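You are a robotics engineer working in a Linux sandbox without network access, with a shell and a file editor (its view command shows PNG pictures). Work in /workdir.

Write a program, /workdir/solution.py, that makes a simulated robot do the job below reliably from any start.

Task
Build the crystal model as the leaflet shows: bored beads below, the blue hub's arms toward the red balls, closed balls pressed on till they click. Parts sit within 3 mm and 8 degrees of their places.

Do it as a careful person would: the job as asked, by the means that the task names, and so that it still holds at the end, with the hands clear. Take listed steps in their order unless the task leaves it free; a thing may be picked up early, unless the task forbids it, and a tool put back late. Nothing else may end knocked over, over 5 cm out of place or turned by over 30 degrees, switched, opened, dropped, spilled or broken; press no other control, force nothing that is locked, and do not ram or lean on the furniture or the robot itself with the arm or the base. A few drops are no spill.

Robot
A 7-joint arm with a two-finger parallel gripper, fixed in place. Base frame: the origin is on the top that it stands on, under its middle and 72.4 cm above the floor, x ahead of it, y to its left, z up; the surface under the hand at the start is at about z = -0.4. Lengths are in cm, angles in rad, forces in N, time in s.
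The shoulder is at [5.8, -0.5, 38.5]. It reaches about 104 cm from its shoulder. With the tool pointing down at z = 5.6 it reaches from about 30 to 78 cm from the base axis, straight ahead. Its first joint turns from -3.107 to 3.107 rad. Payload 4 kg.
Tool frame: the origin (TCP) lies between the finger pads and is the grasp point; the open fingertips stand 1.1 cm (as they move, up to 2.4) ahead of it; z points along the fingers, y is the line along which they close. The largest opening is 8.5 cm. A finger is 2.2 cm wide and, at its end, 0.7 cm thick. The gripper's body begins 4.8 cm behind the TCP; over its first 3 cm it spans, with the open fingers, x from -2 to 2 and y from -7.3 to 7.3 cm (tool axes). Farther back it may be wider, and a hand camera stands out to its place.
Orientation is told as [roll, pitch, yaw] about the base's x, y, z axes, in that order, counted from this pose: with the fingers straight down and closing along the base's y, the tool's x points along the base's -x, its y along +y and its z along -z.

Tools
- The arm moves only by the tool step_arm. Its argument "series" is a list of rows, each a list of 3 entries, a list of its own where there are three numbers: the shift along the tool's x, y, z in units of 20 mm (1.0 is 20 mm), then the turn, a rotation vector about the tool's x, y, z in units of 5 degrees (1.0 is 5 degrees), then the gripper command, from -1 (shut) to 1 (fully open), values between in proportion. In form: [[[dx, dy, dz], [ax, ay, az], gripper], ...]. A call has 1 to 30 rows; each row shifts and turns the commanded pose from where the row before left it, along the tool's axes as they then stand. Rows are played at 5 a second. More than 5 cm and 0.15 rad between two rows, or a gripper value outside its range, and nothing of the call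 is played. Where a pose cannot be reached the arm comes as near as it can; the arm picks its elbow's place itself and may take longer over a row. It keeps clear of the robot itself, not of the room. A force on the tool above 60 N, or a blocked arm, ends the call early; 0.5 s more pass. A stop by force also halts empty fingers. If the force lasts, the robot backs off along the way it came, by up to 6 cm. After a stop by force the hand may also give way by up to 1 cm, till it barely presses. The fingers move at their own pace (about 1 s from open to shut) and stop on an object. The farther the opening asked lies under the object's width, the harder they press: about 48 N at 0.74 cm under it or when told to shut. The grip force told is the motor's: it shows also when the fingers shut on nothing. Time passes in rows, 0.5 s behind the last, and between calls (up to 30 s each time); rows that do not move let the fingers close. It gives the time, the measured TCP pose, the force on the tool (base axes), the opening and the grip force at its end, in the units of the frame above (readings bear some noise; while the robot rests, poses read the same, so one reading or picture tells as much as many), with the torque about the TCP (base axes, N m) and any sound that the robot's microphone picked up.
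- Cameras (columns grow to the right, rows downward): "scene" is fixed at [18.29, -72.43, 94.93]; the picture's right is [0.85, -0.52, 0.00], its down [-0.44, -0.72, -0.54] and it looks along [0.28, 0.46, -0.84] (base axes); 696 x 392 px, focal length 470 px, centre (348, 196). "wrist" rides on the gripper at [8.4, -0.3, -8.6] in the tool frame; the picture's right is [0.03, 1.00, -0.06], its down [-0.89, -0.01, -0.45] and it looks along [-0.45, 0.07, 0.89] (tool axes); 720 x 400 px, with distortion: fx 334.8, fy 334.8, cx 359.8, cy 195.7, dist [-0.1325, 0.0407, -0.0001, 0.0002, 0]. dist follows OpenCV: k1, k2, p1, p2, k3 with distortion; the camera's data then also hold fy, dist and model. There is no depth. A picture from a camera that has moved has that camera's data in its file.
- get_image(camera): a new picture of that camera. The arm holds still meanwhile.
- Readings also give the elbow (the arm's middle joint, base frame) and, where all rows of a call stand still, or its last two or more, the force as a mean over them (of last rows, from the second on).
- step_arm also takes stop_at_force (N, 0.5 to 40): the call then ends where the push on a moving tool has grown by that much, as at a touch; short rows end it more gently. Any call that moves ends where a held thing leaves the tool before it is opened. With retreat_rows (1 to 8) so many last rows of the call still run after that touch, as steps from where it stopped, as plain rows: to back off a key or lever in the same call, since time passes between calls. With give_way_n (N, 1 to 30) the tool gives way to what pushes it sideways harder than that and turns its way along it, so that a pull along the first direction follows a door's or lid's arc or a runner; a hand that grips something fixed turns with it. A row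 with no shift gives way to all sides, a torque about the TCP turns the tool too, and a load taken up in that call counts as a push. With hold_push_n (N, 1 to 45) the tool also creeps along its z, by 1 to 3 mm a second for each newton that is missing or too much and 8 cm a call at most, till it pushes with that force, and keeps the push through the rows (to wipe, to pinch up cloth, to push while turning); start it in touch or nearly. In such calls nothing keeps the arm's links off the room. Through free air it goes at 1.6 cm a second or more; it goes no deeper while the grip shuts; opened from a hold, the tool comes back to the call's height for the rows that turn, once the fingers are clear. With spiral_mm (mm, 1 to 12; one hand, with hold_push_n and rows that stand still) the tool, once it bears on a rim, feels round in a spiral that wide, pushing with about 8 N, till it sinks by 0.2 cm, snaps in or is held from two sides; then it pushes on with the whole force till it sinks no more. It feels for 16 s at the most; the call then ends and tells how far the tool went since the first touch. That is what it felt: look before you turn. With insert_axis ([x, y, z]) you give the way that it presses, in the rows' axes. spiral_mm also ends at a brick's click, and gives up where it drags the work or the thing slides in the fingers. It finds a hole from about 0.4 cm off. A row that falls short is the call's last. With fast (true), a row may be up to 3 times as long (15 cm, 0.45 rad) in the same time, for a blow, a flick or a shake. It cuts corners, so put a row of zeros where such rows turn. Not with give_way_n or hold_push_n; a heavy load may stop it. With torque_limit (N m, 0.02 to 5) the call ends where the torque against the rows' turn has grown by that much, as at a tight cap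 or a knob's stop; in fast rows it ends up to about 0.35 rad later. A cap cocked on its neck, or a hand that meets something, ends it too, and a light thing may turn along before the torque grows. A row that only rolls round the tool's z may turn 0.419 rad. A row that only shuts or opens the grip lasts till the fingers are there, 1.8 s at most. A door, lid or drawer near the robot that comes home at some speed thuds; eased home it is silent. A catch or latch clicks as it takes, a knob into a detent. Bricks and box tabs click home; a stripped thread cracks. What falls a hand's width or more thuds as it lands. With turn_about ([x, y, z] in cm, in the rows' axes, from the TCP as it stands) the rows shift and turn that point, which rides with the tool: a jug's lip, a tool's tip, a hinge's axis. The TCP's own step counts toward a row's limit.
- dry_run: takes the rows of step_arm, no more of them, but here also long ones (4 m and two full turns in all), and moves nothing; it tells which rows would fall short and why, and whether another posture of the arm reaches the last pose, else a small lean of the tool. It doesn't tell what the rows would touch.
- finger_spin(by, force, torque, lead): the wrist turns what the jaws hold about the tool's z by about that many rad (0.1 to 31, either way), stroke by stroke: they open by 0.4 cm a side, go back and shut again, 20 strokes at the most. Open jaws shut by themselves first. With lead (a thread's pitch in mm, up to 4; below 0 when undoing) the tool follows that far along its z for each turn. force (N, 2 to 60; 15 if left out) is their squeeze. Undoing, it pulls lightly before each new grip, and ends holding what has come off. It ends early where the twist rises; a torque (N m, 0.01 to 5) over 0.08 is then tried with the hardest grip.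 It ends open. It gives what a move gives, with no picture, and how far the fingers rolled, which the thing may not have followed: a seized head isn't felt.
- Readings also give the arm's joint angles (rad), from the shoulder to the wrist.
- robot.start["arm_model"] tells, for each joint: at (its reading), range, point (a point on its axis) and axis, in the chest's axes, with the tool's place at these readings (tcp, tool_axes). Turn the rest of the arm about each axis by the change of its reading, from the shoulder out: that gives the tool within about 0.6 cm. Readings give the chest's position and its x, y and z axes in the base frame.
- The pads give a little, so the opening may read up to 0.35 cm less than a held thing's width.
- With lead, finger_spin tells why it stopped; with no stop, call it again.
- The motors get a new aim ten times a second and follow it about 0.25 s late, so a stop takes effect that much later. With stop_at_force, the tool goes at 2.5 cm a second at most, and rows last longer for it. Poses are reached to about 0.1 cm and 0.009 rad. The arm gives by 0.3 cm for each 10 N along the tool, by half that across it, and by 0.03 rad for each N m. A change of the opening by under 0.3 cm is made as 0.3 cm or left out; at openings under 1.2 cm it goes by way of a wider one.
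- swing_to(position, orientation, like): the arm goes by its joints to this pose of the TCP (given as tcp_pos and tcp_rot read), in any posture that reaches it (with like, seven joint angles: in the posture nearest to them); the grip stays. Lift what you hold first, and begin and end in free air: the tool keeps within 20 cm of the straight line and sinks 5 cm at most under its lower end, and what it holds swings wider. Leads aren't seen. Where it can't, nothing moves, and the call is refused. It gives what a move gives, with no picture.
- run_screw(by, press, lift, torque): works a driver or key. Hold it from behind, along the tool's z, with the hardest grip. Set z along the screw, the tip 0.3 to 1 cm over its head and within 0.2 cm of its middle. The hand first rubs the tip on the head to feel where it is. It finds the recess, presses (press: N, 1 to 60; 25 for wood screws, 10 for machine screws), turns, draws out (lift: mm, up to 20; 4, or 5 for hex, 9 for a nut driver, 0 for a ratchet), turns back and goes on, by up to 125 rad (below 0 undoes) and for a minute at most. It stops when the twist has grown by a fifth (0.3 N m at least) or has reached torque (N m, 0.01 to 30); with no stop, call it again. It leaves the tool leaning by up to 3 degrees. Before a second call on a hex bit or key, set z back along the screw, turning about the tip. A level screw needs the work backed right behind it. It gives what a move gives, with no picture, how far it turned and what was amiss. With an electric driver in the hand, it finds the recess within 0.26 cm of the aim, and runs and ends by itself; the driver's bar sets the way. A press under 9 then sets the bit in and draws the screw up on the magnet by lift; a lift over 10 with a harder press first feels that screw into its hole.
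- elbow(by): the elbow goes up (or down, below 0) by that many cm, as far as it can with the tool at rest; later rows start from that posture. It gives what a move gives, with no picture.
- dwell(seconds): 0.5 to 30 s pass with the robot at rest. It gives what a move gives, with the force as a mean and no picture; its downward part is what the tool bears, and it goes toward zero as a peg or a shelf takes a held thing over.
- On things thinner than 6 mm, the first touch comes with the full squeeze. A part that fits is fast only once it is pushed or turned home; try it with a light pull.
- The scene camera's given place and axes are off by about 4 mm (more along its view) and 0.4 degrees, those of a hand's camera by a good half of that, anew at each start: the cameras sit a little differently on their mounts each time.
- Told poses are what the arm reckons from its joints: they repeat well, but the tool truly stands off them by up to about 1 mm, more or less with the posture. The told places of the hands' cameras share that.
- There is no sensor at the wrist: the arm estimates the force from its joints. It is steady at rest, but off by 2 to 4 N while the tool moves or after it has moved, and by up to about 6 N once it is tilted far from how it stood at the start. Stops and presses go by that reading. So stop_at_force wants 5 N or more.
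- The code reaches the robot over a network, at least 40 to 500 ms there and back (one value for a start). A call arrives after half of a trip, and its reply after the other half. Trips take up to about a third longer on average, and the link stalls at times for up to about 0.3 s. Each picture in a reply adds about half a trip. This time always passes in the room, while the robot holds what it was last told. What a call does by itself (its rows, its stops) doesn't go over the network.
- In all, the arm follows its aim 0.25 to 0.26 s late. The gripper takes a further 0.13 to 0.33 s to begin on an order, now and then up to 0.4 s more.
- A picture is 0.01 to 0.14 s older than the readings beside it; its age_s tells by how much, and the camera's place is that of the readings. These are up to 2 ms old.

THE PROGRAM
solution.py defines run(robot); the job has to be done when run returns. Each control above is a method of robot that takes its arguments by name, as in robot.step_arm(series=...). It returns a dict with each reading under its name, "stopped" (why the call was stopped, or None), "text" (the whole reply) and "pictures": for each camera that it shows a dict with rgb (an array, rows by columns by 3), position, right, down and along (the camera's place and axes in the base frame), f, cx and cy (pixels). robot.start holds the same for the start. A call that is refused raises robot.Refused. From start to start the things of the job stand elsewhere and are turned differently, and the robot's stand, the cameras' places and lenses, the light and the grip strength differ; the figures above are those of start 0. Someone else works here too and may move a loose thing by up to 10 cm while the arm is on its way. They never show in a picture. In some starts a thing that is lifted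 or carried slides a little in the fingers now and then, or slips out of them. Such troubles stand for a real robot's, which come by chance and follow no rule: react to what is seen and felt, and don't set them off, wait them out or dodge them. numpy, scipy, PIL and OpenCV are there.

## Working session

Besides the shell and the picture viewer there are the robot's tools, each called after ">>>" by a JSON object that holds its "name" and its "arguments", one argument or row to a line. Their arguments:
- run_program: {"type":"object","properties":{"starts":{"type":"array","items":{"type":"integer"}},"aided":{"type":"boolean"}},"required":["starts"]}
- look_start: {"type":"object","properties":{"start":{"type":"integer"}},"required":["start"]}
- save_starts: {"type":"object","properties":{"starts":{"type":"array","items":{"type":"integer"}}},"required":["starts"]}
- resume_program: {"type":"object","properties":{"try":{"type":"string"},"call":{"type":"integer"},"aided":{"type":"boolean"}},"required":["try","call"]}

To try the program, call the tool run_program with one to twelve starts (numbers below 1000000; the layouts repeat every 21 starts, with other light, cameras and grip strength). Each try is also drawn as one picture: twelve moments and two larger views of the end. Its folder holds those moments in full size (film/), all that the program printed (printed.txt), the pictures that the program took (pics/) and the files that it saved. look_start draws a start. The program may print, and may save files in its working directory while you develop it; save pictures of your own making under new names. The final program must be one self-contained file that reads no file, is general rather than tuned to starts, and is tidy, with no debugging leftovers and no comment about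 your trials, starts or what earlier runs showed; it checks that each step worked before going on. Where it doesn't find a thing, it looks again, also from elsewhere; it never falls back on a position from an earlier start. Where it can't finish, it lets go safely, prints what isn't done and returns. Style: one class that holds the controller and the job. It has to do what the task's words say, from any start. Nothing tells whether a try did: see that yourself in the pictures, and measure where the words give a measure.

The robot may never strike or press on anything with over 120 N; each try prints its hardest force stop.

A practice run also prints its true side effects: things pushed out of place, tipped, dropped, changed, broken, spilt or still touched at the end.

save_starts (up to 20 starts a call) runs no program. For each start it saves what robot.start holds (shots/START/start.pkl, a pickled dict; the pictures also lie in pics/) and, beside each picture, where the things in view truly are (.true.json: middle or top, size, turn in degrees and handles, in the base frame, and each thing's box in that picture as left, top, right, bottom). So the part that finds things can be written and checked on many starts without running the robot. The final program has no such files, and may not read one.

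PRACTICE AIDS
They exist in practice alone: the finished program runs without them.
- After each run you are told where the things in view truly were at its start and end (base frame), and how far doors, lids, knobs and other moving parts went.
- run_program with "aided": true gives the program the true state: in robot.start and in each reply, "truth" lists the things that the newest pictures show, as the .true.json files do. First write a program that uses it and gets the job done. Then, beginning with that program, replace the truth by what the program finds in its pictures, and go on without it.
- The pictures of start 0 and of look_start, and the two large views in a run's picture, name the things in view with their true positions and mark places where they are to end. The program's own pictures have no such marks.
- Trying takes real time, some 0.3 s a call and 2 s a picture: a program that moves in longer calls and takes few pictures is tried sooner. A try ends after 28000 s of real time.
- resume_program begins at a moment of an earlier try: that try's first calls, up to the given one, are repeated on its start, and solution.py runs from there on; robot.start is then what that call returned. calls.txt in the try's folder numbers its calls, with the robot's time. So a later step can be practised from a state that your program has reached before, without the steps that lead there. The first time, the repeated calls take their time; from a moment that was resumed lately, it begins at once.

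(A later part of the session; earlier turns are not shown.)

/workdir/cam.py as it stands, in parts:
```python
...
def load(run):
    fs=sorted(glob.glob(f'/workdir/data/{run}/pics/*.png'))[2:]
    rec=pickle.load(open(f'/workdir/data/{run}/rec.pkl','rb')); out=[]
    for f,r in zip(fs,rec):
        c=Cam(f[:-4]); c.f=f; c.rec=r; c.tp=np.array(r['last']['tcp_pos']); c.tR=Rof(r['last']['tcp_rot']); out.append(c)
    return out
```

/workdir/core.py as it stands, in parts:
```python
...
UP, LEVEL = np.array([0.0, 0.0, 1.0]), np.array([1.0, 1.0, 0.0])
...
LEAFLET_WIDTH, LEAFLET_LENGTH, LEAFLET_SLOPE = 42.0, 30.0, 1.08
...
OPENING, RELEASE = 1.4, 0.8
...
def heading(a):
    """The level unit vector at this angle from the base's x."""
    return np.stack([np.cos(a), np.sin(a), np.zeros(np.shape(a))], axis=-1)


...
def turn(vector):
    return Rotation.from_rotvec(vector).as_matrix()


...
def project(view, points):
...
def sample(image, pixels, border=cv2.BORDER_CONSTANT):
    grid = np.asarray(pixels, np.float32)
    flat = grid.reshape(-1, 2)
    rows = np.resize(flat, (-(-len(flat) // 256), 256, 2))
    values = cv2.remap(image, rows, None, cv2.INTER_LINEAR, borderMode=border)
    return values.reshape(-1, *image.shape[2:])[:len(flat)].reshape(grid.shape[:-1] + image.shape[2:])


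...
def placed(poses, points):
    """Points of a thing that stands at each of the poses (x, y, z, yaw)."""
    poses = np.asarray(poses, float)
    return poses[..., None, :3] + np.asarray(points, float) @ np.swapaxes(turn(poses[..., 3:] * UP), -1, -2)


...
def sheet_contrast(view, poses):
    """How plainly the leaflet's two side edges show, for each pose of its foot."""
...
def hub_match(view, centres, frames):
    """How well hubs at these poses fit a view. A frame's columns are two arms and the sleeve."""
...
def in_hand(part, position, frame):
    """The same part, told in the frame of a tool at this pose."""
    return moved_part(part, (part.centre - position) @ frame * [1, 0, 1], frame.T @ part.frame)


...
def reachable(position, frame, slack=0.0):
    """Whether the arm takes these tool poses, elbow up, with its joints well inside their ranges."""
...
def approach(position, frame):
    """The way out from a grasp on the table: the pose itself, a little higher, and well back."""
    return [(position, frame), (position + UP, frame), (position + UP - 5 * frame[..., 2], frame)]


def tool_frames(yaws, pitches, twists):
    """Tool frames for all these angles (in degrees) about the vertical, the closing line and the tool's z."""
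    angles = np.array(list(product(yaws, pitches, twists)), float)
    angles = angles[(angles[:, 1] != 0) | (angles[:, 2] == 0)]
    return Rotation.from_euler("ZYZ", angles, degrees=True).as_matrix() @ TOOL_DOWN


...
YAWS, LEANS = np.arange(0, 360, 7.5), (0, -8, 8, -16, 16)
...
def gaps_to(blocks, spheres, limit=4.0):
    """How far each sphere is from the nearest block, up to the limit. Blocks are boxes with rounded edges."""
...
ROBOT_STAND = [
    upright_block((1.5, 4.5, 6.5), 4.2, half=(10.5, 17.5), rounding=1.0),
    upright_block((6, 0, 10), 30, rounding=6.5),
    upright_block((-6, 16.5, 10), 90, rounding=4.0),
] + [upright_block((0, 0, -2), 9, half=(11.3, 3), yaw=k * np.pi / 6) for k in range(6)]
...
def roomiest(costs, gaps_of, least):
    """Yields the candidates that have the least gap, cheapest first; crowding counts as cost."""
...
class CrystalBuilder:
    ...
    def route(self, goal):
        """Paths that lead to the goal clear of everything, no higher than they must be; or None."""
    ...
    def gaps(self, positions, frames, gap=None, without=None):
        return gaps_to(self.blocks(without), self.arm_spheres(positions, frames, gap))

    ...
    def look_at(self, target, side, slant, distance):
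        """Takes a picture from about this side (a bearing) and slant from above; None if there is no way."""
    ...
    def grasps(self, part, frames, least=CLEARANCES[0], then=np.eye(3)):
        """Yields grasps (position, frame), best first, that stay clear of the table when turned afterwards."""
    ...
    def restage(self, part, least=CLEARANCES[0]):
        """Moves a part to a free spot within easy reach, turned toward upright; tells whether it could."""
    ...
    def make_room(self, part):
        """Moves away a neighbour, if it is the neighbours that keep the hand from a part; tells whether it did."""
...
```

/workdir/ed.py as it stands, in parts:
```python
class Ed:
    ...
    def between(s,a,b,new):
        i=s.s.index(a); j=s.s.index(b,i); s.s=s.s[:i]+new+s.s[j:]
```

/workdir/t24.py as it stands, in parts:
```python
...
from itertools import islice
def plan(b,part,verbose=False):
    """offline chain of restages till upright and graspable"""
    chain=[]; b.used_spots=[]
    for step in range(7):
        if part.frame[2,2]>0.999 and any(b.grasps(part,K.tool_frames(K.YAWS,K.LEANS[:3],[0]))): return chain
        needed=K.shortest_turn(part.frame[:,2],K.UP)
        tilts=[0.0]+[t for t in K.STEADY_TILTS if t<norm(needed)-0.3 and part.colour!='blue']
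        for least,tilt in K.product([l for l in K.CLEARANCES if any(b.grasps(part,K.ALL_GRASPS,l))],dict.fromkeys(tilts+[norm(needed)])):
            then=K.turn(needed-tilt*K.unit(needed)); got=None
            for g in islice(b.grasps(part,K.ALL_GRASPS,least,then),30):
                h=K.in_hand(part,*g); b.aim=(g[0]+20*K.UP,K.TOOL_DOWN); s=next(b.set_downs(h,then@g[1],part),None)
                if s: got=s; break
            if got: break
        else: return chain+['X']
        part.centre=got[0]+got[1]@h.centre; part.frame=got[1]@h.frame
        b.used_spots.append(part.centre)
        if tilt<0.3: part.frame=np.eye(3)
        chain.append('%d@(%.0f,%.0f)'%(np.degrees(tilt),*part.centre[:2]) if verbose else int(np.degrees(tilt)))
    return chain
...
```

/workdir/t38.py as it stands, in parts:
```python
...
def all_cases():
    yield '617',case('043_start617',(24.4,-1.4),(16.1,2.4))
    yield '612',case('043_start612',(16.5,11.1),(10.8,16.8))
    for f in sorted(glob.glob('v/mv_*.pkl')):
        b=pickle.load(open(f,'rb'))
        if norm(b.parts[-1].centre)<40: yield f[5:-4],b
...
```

View /workdir/v/m.png

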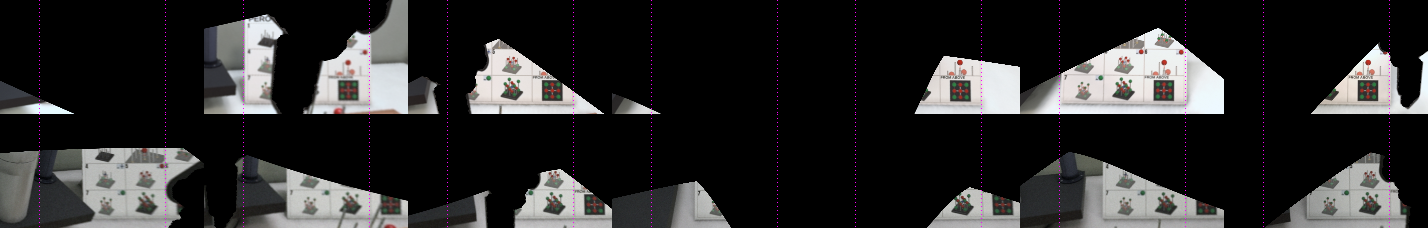

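```bash
cd /workdir && PYTHONPATH=. python - <<'E'
from ed import Ed
with Ed('c_find.py') as r:
    r.between("def sheet_contrast(view, poses):","def find_leaflet(views, table):","")
    r.between("    middles = np.arange(spread[ends[first] - 1]","def hub_match(",'''    low, high = spread[first], spread[ends[first] - 1]
    middle = along * (low + high) / 2 + back * foot + table * UP
    return np.r_[middle, yaw], LEAFLET_WIDTH - (high - low) / 2


def trim_leaflet(views, foot, half_width):
    """Narrows down where a leaflet stands, by how much the brightness falls off across its side edges."""
    play, contrast = half_width - LEAFLET_WIDTH / 2, 0
    poses = foot + np.linspace(-play, play, 60)[:, None] * np.r_[heading(foot[3]), 0]
    edges = np.array(list(product((-LEAFLET_WIDTH / 2, LEAFLET_WIDTH / 2), np.arange(1, LEAFLET_LENGTH), [0])))
    for view in views:
        inner, outer = (project(view, placed(poses, edges * [scale, 1, 1] @ turn([-LEAFLET_SLOPE, 0, 0])))
                        for scale in (0.985, 1.015))
        shown = sample(view.free, inner) * sample(view.free, outer) > 0.99
        contrast += np.sum(np.tanh(2 * (sample(view.grey, inner) - sample(view.grey, outer))) * shown, axis=-1)
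    likely = poses[contrast >= contrast.max() - 0.3 * np.ptp(contrast) - 5]
    return (likely[0] + likely[-1]) / 2, (LEAFLET_WIDTH + norm(likely[0] - likely[-1])) / 2


''')
with Ed('a_head.py') as r:
    r("""# The room that the fingers keep as they take a part: as a rule, and where it lies in a tight spot.
CLEARANCES = (0.2, 0.1, 0.0)
""","""# The room that the fingers keep as they take a part. In a tight spot some of it is given up, and some of
# the joints' margins, too.
CLEARANCE, SLACKS = 0.2, (0.0, 0.1, 0.2)
""")
with Ed('d_arm.py') as r:
    r("""ALL_GRASPS = tool_frames(YAWS, range(-96, 97, 8), range(-30, 31, 15))
""","""EASY_GRASPS = tool_frames(YAWS, range(-96, 97, 8), range(-30, 31, 15))
ALL_GRASPS = tool_frames(YAWS, range(-96, 97, 8), range(-75, 91, 15))
""")
    r('''    """The way out from a grasp on the table: the pose itself, a little higher, and well back."""
    return [(position, frame), (position + UP, frame), (position + UP - 5 * frame[..., 2], frame)]
''','''    """The way out from a grasp: the pose itself, a little higher, and well back, clear of the robot's stand."""
    back = 9 - gaps_to(ROBOT_STAND, np.r_[position, 0.0], limit=4.0)
    return [(position, frame), (position + UP, frame), (position + UP - back * frame[:, 2], frame)]
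''')
with Ed('e_builder.py') as r:
    r("def grasps(self, part, frames, least=CLEARANCES[0], then=np.eye(3)):","def grasps(self, part, frames, slack=0.0, then=np.eye(3)):")
    r("costs[~reachable(positions, frames) | (lowest < 0.03)] = np.inf","costs[~reachable(positions, frames, slack) | (lowest < 0.03)] = np.inf")
    r("for k in roomiest(costs, room, least):","for k in roomiest(costs, room, CLEARANCE - slack):")
    r("""            if (self.gaps(*way, width + OPENING).min() > least + 0.05 and reachable(*back, slack=0.1)
""","""            if (self.gaps(*way, width + OPENING).min() > CLEARANCE + 0.05 - slack and reachable(*back, max(slack, 0.1))
""")
    r("def restage(self, part, least=CLEARANCES[0]):","def restage(self, part, slack=0.0):")
    r("""        if not any(self.grasps(part, ALL_GRASPS, least)):
""","""        frames = ALL_GRASPS if slack else EASY_GRASPS
        if not any(self.grasps(part, frames, slack)):
""")
    r("self.grasps(part, ALL_GRASPS, least, then)","self.grasps(part, frames, slack, then)")
    r("any(self.grasps(part, ALL_GRASPS)), parts","any(self.grasps(part, EASY_GRASPS)), parts")
    r("""            if not any(self.restage(part, least) or self.make_room(part) for least in CLEARANCES):
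""","""            if not any(self.restage(part, slack) or self.make_room(part) for slack in SLACKS):
                self.measure_leaflet()
""")
    r("""    def track_base(self, view):
""",'''    def measure_leaflet(self):
        """Looks at the whole leaflet, if it is only roughly known, so that the hand may go nearer to it."""
        if self.leaflet and self.leaflet[1] > LEAFLET_WIDTH / 2 + 0.8:
            foot = self.leaflet[0]
            middle = placed(foot, [turn([LEAFLET_SLOPE, 0, 0])[:, 1] * LEAFLET_LENGTH / 2])[0]
            sides = foot[3] - np.pi / 2 + np.array([-0.6, -0.2, 0.2, 0.6])
            views = list(filter(None, [self.look_at(middle, side, 0.7, 40) for side in sides]))
            leaflet = find_leaflet(views, self.table)
            if leaflet and leaflet[1] < LEAFLET_WIDTH / 2 + 3:
                self.leaflet = trim_leaflet(views, *leaflet)

    def track_base(self, view):
''')
E
sh build.sh; awk 'length>120{print FNR": "length}' core.py; grep -c "def find_leaflet\|def hub_match" core.py
python - <<'E'
s=open('/workdir/t24.py').read()
s=s.replace("K.product([l for l in K.CLEARANCES if any(b.grasps(part,K.ALL_GRASPS,l))],dict.fromkeys(tilts+[norm(needed)]))","((l,t) for l in K.SLACKS if any(b.grasps(part,G(l),l)) for t in dict.fromkeys(tilts+[norm(needed)]))").replace("K.ALL_GRASPS,least,then)","G(least),least,then)").replace("def plan(","G=lambda l:K.ALL_GRASPS if l else K.EASY_GRASPS\ndef plan(")
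open('/workdir/t24.py','w').write(s)
E
cat > t43.py <<'E'
from t38 import *
def far():
    for f in sorted(glob.glob('v/mv_*.pkl')):
        b=pickle.load(open(f,'rb'))
        if norm(b.parts[-1].centre)>40: yield f[5:-4],b
for name,b in [*all_cases(),*far()]:
    p=b.parts[-1]; b.parts=[p]; t=time.process_time(); home=b.aim; out=[]
    if name=='617': b.leaflet=(b.leaflet[0],21.8)
    for l in K.SLACKS:
        gs=list(islice(b.grasps(p,G(l),l),8)); n=m=0
        for g in gs:
            back=K.approach(*g)[2]; b.aim=home; b.held=None; b.parts=[p]; b.reading=dict(finger_gap=8.5); a=b.route(back) is not None
            b.aim=back; b.held=K.in_hand(p,*g); b.parts=[]; b.reading=dict(finger_gap=3.2); n+=a; m+=a and b.route(home) is not None
        b.aim=home; b.held=None; b.parts=[p]; out.append((len(gs),n,m))
    print(name,p.centre.round(0),out,'%.0f s'%(time.process_time()-t))
E
python t43.py
```

```text
2
617 [16.  2.  1.] [(1, 1, 1), (5, 2, 2), (8, 3, 3)] 3 s
612 [11. 17.  1.] [(0, 0, 0), (0, 0, 0), (2, 0, 0)] 4 s
312_12 [28. -1.  1.] [(0, 0, 0), (8, 8, 8), (8, 8, 8)] 3 s
516_60 [ 11. -11.   2.] [(0, 0, 0), (0, 0, 0), (0, 0, 0)] 2 s
520_6 [19. -7.  1.] [(0, 0, 0), (8, 8, 8), (8, 8, 8)] 2 s
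521_23 [ 9. 20.  1.] [(0, 0, 0), (0, 0, 0), (0, 0, 0)] 2 s
521_25 [ 7. 22.  1.] [(0, 0, 0), (0, 0, 0), (0, 0, 0)] 3 s
521_27 [ 9. 17.  1.] [(0, 0, 0), (0, 0, 0), (0, 0, 0)] 2 s
612_9 [ 7. 14.  1.] [(0, 0, 0), (0, 0, 0), (0, 0, 0)] 3 s
408_22 [ 96. -38.   1.] [(0, 0, 0), (6, 6, 6), (8, 8, 8)] 1 s
408_62 [ 88. -52.   1.] [(0, 0, 0), (7, 7, 7), (8, 8, 8)] 1 s
408_64 [ 91. -51.   1.] [(0, 0, 0), (0, 0, 0), (0, 0, 0)] 1 s
504_12 [101. -24.   1.] [(0, 0, 0), (0, 0, 0), (8, 8, 8)] 1 s
504_15 [103. -20.   1.] [(0, 0, 0), (0, 0, 0), (0, 0, 0)] 1 s
514_42 [ 93. -45.   1.] [(0, 0, 0), (0, 0, 0), (8, 8, 8)] 1 s
518_29 [78. 45.  2.] [(0, 0, 0), (8, 8, 8), (8, 8, 8)] 2 s
```

```bash
cd /workdir && ls && wc -l src/*.py core.py && cat stub.py stub3.py build.sh
```

```text
__pycache__
br.sh
build.sh
cam.py
core.py
data
dev.py
ds.py
e1.py
ed.py
exp.py
hand.py
job1.py
job2.py
job3.py
lg.sh
mkholes.py
mont.py
off.py
pics
runs
sheet.py
shots
sm.sh
solution.py
src
src_v1
start0
stub.py
stub2.py
stub3.py
t1.py
t10.py
t11.py
t12.py
t13.py
t14.py
t15.py
t16.py
t17.py
t18.py
t19.py
t2.py
t20.py
t21.py
t22.py
t23.py
t24.py
t25.py
t26.py
t27.py
t28.py
t29.py
t3.py
t30.py
t31.py
t32.py
t33.py
t34.py
t35.py
t36.py
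t37.py
t38.py
t39.py
t4.py
t40.py
t41.py
t42.py
t43.py
t5.py
t6.py
t7.py
t8.py
t9.py
t9b.py
tab.py
tab2.py
ts.py
tv.py
tv2.py
v
   134 src/a_head.py
   233 src/b_vision.py
   343 src/c_find.py
   202 src/d_arm.py
   844 src/e_builder.py
  1756 core.py
  3512 total
import sys
sys.path.insert(0,'/workdir')
import dev
def run(robot):
    dev.main(robot)
import sys
sys.path.insert(0,'/workdir')
import dev, core as K
def job(b,log,true):
    b.built=[(c,r,h) for c,k,r,h in K.PLACES[:10]]
    b.persist(b.survey)
    for place in K.PLACES[10:]:
        b.persist(b.add,*place)
        if not b.clicked: b.persist(b.press_with_fingertips,place[0],*place[2:])
    b.withdraw()
def run(robot):
    robot.start['pictures']={c:robot.get_image(camera=c)['pictures'][c] for c in ('scene','wrist')}
    dev.main(robot,job)
cat /workdir/src/*.py > /workdir/core.py
```

```bash
cd /workdir && cat src/a_head.py src/d_arm.py
```

```text
"""Builds the perovskite cell: threads the beads and the hub, then clicks the closed balls on.

Lengths are in cm and angles in rad. Heights of things count from the table top.
"""
from contextlib import suppress
from itertools import combinations, islice, product
from types import SimpleNamespace as Record

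import cv2
import numpy as np
from numpy.linalg import norm
from scipy.optimize import least_squares
from scipy.spatial.transform import Rotation

UP, LEVEL = np.array([0.0, 0.0, 1.0]), np.array([1.0, 1.0, 0.0])

# The kit.
RADIUS = {"red": 1.5, "green": 1.7, "blue": 1.25}
FLAT = 0.12
STEADY_TILTS = [0.2, 1.28, 1.14, 1.8]  # Best first; set down at other tilts, a ball is apt to roll.
HUB_HALF, HUB_ARM, ARM_RADIUS = 3.58, 3.32, 0.35
SLEEVE_RADIUS, SLEEVE_FLAT = 0.6, np.pi / 8
PLATE_HALF, PLATE_TOP, ROD_RADIUS = 8.5, 1.8, 0.3
CENTRE = (0, 0)
CORNERS = [(5, 5), (-5, 5), (-5, -5), (5, -5)]
SIDES = [(5, 0), (0, 5), (-5, 0), (0, -5)]
LOW, MIDDLE, HIGH = 4.4, 9.4, 14.4
TIP = {rod: MIDDLE if rod in SIDES else HIGH for rod in [CENTRE] + CORNERS + SIDES}
BOARD_HALF, BOARD_TOP = (12.5, 7.5), 1.2
PEGS = list(product((-9, -3, 3, 9), (-3.6, 3.6)))
LEAFLET_WIDTH, LEAFLET_LENGTH, LEAFLET_SLOPE = 42.0, 30.0, 1.08

# The leaflet's steps: colour, kind, rod, final height of the part's middle.
PLACES = [(colour, kind, rod, height) for colour, kind, rods, height in [
    ("red", "bead", [CENTRE], LOW),
    ("green", "bead", CORNERS, LOW),
    ("blue", "hub", [CENTRE], MIDDLE),
    ("red", "ball", SIDES, MIDDLE),
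    ("red", "ball", [CENTRE], HIGH),
    ("green", "ball", CORNERS, HIGH),
] for rod in rods]

# The robot.
TOOL_DOWN = np.diag([-1.0, 1.0, -1.0])
SHOULDER = np.array([6.0, 0.0, 38.5])
UPPER_ARM, FOREARM, HAND_LENGTH, FULL_GAP = 42.1, 31.4, 31.0, 8.5
SHUT_TIPS = np.array([0.0, 0.0, 2.4])
ROW_SHIFT, ROW_TURN = 4.0, 0.135

# How far ahead of the TCP a part is held, and how high above the hub's middle.
GRIP_DEPTH, SLEEVE_GRIP = 1.15, 2.75
# A bead is let go when its rod's tip is this far behind the TCP; it slides the rest of the way.
THROAT = 4.5
# How far the fingers stand off a part's width to take it and to let it go on a rod.
OPENING, RELEASE = 1.4, 0.8
# The room that the fingers keep as they take a part. In a tight spot some of it is given up, and some of
# the joints' margins, too.
CLEARANCE, SLACKS = 0.2, (0.0, 0.1, 0.2)
# The sides that a part is looked at from, counted from the one that faces away from the robot.
AROUND = (2.4, 0.9, -0.9, -2.4)
TRIES = 12


# ---------------------------------------------------------------- geometry

def unit(v):
    v = np.asarray(v, float)
    return v / np.maximum(norm(v, axis=-1, keepdims=True), 1e-12)


def wrap(a, period=2 * np.pi):
    return (a + period / 2) % period - period / 2


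def angle(a, b):
    return np.arccos(np.clip(np.sum(unit(a) * unit(b), axis=-1), -1, 1))


def heading(a):
    """The level unit vector at this angle from the base's x."""
    return np.stack([np.cos(a), np.sin(a), np.zeros(np.shape(a))], axis=-1)


def bearing(v):
    return np.arctan2(v[..., 1], v[..., 0])


def turn(vector):
    return Rotation.from_rotvec(vector).as_matrix()


def turn_vector(matrix):
    return Rotation.from_matrix(matrix).as_rotvec()


def shortest_turn(a, b):
    """The rotation vector that takes direction a to direction b."""
    return unit(np.cross(a, b)) * angle(a, b)[..., None]


def across(axis):
    """Two unit vectors square to the axis and to each other."""
    first = unit(np.cross(axis, [0.3137, 0.9492, 0.0251]))
    return first, np.cross(axis, first)


def circle(axis, count):
    """Unit vectors evenly round an axis, or round each of several."""
    first, second = across(axis)
    a = np.arange(count)[:, None] * 2 * np.pi / count
    return np.cos(a) * first[..., None, :] + np.sin(a) * second[..., None, :]


def globe(count):
    """Unit vectors spread evenly over all directions."""
    k = np.arange(count) + 0.5
    z = 1 - 2 * k / count
    return heading(k * np.pi * (3 - 5 ** 0.5)) * np.sqrt(1 - z * z)[:, None] + z[:, None] * UP


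def climb(score, start, steps, halvings=5):
    """Pattern search for the highest score; score takes a stack of parameter rows."""
    best, steps = np.array(start, float), np.array(steps, float)
    moves = np.array([m for m in product((0, -1, 1), repeat=len(best)) if np.abs(m).sum() <= 2])
    for _ in range(60):
        scores = score(best + moves * steps)
        k = int(np.argmax(scores))
        best = best + moves[k] * steps
        if k == 0:
            steps, halvings = steps / 2, halvings - 1
            if halvings < 0:
                break
    return best, float(scores[k])



# ---------------------------------------------------------------- the arm and the hand

def finger_joint(gap):
    """Where a finger hangs on its inner link (y, z in the tool frame); its tip is 4.5 ahead."""
    y = gap / 2 + 0.75
    return y, np.sqrt(5.72 ** 2 - (y - 1.27) ** 2) - 7.8


def hand_spheres(gap, camera):
    """The hand as rows of x, y, z and radius in the tool frame; the fingers come first."""
    def bar(start, end, count, radius, xs):
        return [(x, *spot, radius) for spot in np.linspace(start, end, count) for x in xs]

    y, z = finger_joint(gap)
    crank = np.arcsin(3.73 / 5.72) - np.arcsin((y - 1.27) / 5.72) - 0.1
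    knuckle = (3.06 + 3.25 * np.cos(crank), -8.4 + 3.25 * np.sin(crank))
    finger = np.array(
        bar((y - 0.4, z + 4.17), (y - 0.4, z + 1.0), 8, 0.38, (-0.76, -0.25, 0.25, 0.76))
        + bar((y + 0.15, z + 3.5), (y + 0.15, z + 0.6), 6, 0.43, (-0.4, 0.4))
        + bar((y + 0.8, z - 0.2), (y + 0.8, z - 0.2), 1, 0.65, (-0.7, 0.7))
        + bar((y + 1.75, z - 0.55), knuckle, 8, 0.65, (-0.75, 0.0, 0.75))
        + bar((y, z), (1.27, -7.8), 8, 0.65, (-1.35, -0.45, 0.45, 1.35))
        + bar((3.3, -8.3), (5.0, -8.0), 2, 1.3, (0.0,)))
    body = (bar((-1.5, -5.95), (1.5, -5.95), 5, 0.95, (-0.8, 0.0, 0.8))
            + bar((-2.2, -8.3), (2.2, -8.3), 3, 2.1, (0.0,))
            + [(*(2.6 * heading(a))[:2], -11.3, 1.3) for a in np.arange(12) * np.pi / 6]
            + bar((0, -13.8), (0, -25.0), 6, 4.0, (0.0,))
            + bar((0, -28.0), (0, -HAND_LENGTH), 2, 5.5, (0.0,))
            + [(-4.3, b, c, 1.35) for b, c in product((-0.9, 0.9), (-9.3, -11.1))]
            + bar((-3.2, -15.2), (3.2, -15.2), 4, 1.7, (4.6, 6.3))
            + [(5.2, camera[1], -11.4, 1.3), (camera[0], camera[1], camera[2] - 1.4, 2.2)])
    return np.vstack([finger, finger * [1, -1, 1, 1], body])


def hide(view, spheres):
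    """Marks what these spheres cover as out of sight."""
    offsets = spheres[:, :3] - view.position
    ahead = unit(offsets) @ view.axes[2] > 0.45
    rims = spheres[ahead, None, :3] + circle(unit(offsets[ahead]), 10) * spheres[ahead, None, 3:]
    for outline in project(view, rims):
        cv2.fillPoly(view.free, [np.round(outline).astype(np.int32)], 0)


def part_spheres(colour, centre, frame):
    """A part as rows of x, y, z and radius."""
    rows = [(0, 0, 0, RADIUS[colour])]
    if colour == "blue":
        rows += [(*(r * heading(k * np.pi / 2)), ARM_RADIUS) for k in range(4) for r in (1.5, 2, 2.5, 3)]
        rows += [(0, 0, way * z, SLEEVE_RADIUS) for way in (-1, 1) for z in (1.6, 2.3, 3)]
    rows = np.array(rows, float)
    return np.c_[centre + rows[:, :3] @ frame.T, rows[:, 3]]


def carried(spheres, positions, frames):
    """Spheres of the tool frame at each of several tool poses."""
    centres = positions[..., None, :] + spheres[:, :3] @ np.swapaxes(frames, -1, -2)
    return np.concatenate([centres, np.broadcast_to(spheres[:, 3:], centres[..., :1].shape)], axis=-1)


def wrist_and_elbow(position, frame):
    """The wrist and the raised elbow, counted from the shoulder."""
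    wrist = position - HAND_LENGTH * frame[..., 2] - SHOULDER
    span = norm(wrist, axis=-1)
    rise = np.arcsin(wrist[..., 2] / span) + np.arccos(np.clip(
        (UPPER_ARM ** 2 + span ** 2 - FOREARM ** 2) / (2 * UPPER_ARM * span), -1, 1))
    return wrist, UPPER_ARM * (np.cos(rise)[..., None] * unit(wrist * LEVEL) + np.sin(rise)[..., None] * UP)


def spin_of(position, frame):
    """The tool's turn about its z, counted from 'camera away from the robot'."""
    x = (turn(shortest_turn(frame[..., 2], -UP)) @ frame)[..., 0]
    return wrap(bearing(x) - bearing(wrist_and_elbow(position, frame)[0]))


def reachable(position, frame, slack=0.0):
    """Whether the arm takes these tool poses, elbow up, with its joints well inside their ranges."""
    wrist, elbow = wrist_and_elbow(position, frame)
    side, hinge = unit(np.cross(UP, wrist)), unit(np.cross(wrist - elbow, frame[..., 2]))
    bend, roll = angle(wrist - elbow, frame[..., 2]), angle(side, hinge)
    spin = np.abs(spin_of(position, frame))
    last = angle(np.where((roll < np.pi / 2)[..., None], -hinge, hinge), frame[..., 1])
    plain_wrist = (bend > 0.3) & (roll < 1.2 + slack) & (last < 2.75 + slack)
    straight_wrist = (np.abs(np.sum(side * frame[..., 2], axis=-1)) < 0.2 + slack) & (spin < 1.7 + slack)
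    return ((norm(wrist[..., :2], axis=-1) > 26 - 5 * slack) & (norm(wrist, axis=-1) < 72 + 5 * slack)
            & (bend < 1.85 + slack) & (spin < 2.75 + slack) & (plain_wrist | straight_wrist))


def straight_path(start, end, stride):
    """Positions and frames from just after one tool pose to another, along a line."""
    twist = turn_vector(end[1] @ start[1].T)
    count = int(max(norm(end[0] - start[0]) / stride, norm(twist) / ROW_TURN)) + 1
    shares = np.arange(1, count + 1)[:, None] / count
    return start[0] + shares * (end[0] - start[0]), turn(shares * twist) @ start[1]


def sweeping_path(start, end, stride):
    """Like straight_path, but round the robot and without winding up the last joint."""
    def coordinates(position, frame):
        wrist = wrist_and_elbow(position, frame)[0]
        lean = turn(-bearing(wrist) * UP) @ shortest_turn(-UP, frame[:, 2])
        return np.r_[bearing(wrist), norm(wrist[:2]), position[2], spin_of(position, frame), lean]

    def poses(shares):
        c = first + shares[:, None] * (last - first)
        frames = turn(c[:, :1] * UP) @ turn(c[:, 4:]) @ turn((c[:, 3:4] + np.pi) * UP) @ TOOL_DOWN
        arc = np.clip(abs(last[0] - first[0]), 0.01, 2.5)
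        chord = np.sin(arc) / (np.sin(arc - shares * arc) / first[1] + np.sin(shares * arc) / last[1])
        radii = np.maximum(chord, min(first[1], last[1], 32))
        positions = SHOULDER + radii[:, None] * heading(c[:, 0]) + HAND_LENGTH * frames[..., 2]
        return positions * LEVEL + c[:, 2:3] * UP, frames

    first, last, fine = coordinates(*start), coordinates(*end), np.linspace(0, 1, 60)
    positions, frames = poses(fine)
    twists = norm(turn_vector(frames[1:] @ np.swapaxes(frames[:-1], 1, 2)), axis=1)
    steps = np.maximum(norm(np.diff(positions, axis=0), axis=1), twists * ROW_SHIFT / ROW_TURN) / stride
    effort = np.r_[0, np.cumsum(steps + 1e-9)]
    return poses(np.interp(np.linspace(0, effort[-1], int(effort[-1]) + 2)[1:], effort, fine))


def approach(position, frame):
    """The way out from a grasp: the pose itself, a little higher, and well back, clear of the robot's stand."""
    back = 9 - gaps_to(ROBOT_STAND, np.r_[position, 0.0], limit=4.0)
    return [(position, frame), (position + UP, frame), (position + UP - back * frame[:, 2], frame)]


def tool_frames(yaws, pitches, twists):
    """Tool frames for all these angles (in degrees) about the vertical, the closing line and the tool's z."""
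    angles = np.array(list(product(yaws, pitches, twists)), float)
    angles = angles[(angles[:, 1] != 0) | (angles[:, 2] == 0)]
    return Rotation.from_euler("ZYZ", angles, degrees=True).as_matrix() @ TOOL_DOWN


VIEW_FRAMES = tool_frames(range(0, 360, 20), range(0, 61, 12), range(0, 360, 20))
# A grasp may sit higher on the part, or farther back along the fingers.
GRIP_SHIFTS = [(0.0, 0.0), (0.2, 0.0), (0.45, 0.0), (0.7, 0.0), (0.15, 0.3), (0.15, 0.6)]
YAWS, LEANS = np.arange(0, 360, 7.5), (0, -8, 8, -16, 16)
EASY_GRASPS = tool_frames(YAWS, range(-96, 97, 8), range(-30, 31, 15))
ALL_GRASPS = tool_frames(YAWS, range(-96, 97, 8), range(-75, 91, 15))


def box_distance(points, middle, frame, half):
    outside = np.abs((points - middle) @ frame) - half
    return norm(np.maximum(outside, 0), axis=-1) + np.minimum(outside.max(axis=-1), 0)


def gaps_to(blocks, spheres, limit=4.0):
    """How far each sphere is from the nearest block, up to the limit. Blocks are boxes with rounded edges."""
    x, y, z, radii = rows = np.ascontiguousarray(spheres.reshape(-1, 4).T)
    gaps = np.full(len(x), limit)
    for middle, frame, half, rounding in blocks:
        extent = np.abs(frame) @ half + rounding + limit
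        near = np.flatnonzero((z - radii < middle[2] + extent[2]) & (np.abs(x - middle[0]) - radii < extent[0])
                              & (np.abs(y - middle[1]) - radii < extent[1]))
        if len(near):
            distance = box_distance(rows[:3, near].T, middle, frame, half) - rounding - radii[near]
            gaps[near] = np.minimum(gaps[near], distance)
    return gaps.reshape(spheres.shape[:-1])


def upright_block(foot, height, half=(0, 0), rounding=0.0, yaw=0.0):
    return np.asarray(foot) + height / 2 * UP, turn(yaw * UP), np.r_[half, height / 2], rounding


def ball_blocks(spheres):
    return [(row[:3], np.eye(3), np.zeros(3), row[3]) for row in spheres]


ROBOT_STAND = [
    upright_block((1.5, 4.5, 6.5), 4.2, half=(10.5, 17.5), rounding=1.0),
    upright_block((6, 0, 10), 30, rounding=6.5),
    upright_block((-6, 16.5, 10), 90, rounding=4.0),
] + [upright_block((0, 0, -2), 9, half=(11.3, 3), yaw=k * np.pi / 6) for k in range(6)]


def strip_of(spots):
    """The middle of the strip that the spots lie in, and its direction away from the robot."""
    middle = np.mean(spots, axis=0)
    along = np.linalg.svd((spots - middle) * LEVEL, full_matrices=False)[2][0]
    return middle, along * np.sign(along @ middle)


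def walls_round(spots, boards=()):
    """Directions and distances where walls may stand: past the strip's ends and on the robot's other side."""
    middle, along = strip_of(spots)
    if boards:
        along = turn(np.mean([wrap(board[3] - bearing(along), np.pi) for board in boards]) * UP) @ along
    back = np.cross(UP, along) * -np.sign(np.cross(UP, along) @ middle)
    return [(along, max(spots @ along) + 18), (-along, max(18 - min(spots @ along), 12)), (back, 22)]


def roomiest(costs, gaps_of, least):
    """Yields the candidates that have the least gap, cheapest first; crowding counts as cost."""
    order = np.argsort(costs)[:np.isfinite(costs).sum()]
    for first in range(0, len(order), 160):
        batch = order[first:first + 160]
        gaps = gaps_of(batch)
        crowding = 0.02 * np.exp(-2 * np.maximum(gaps, 0)).sum(axis=1) - np.minimum(gaps.min(axis=1), 1)
        for k in np.argsort(costs[batch] + crowding):
            if gaps[k].min() > least:
                yield batch[k]
```

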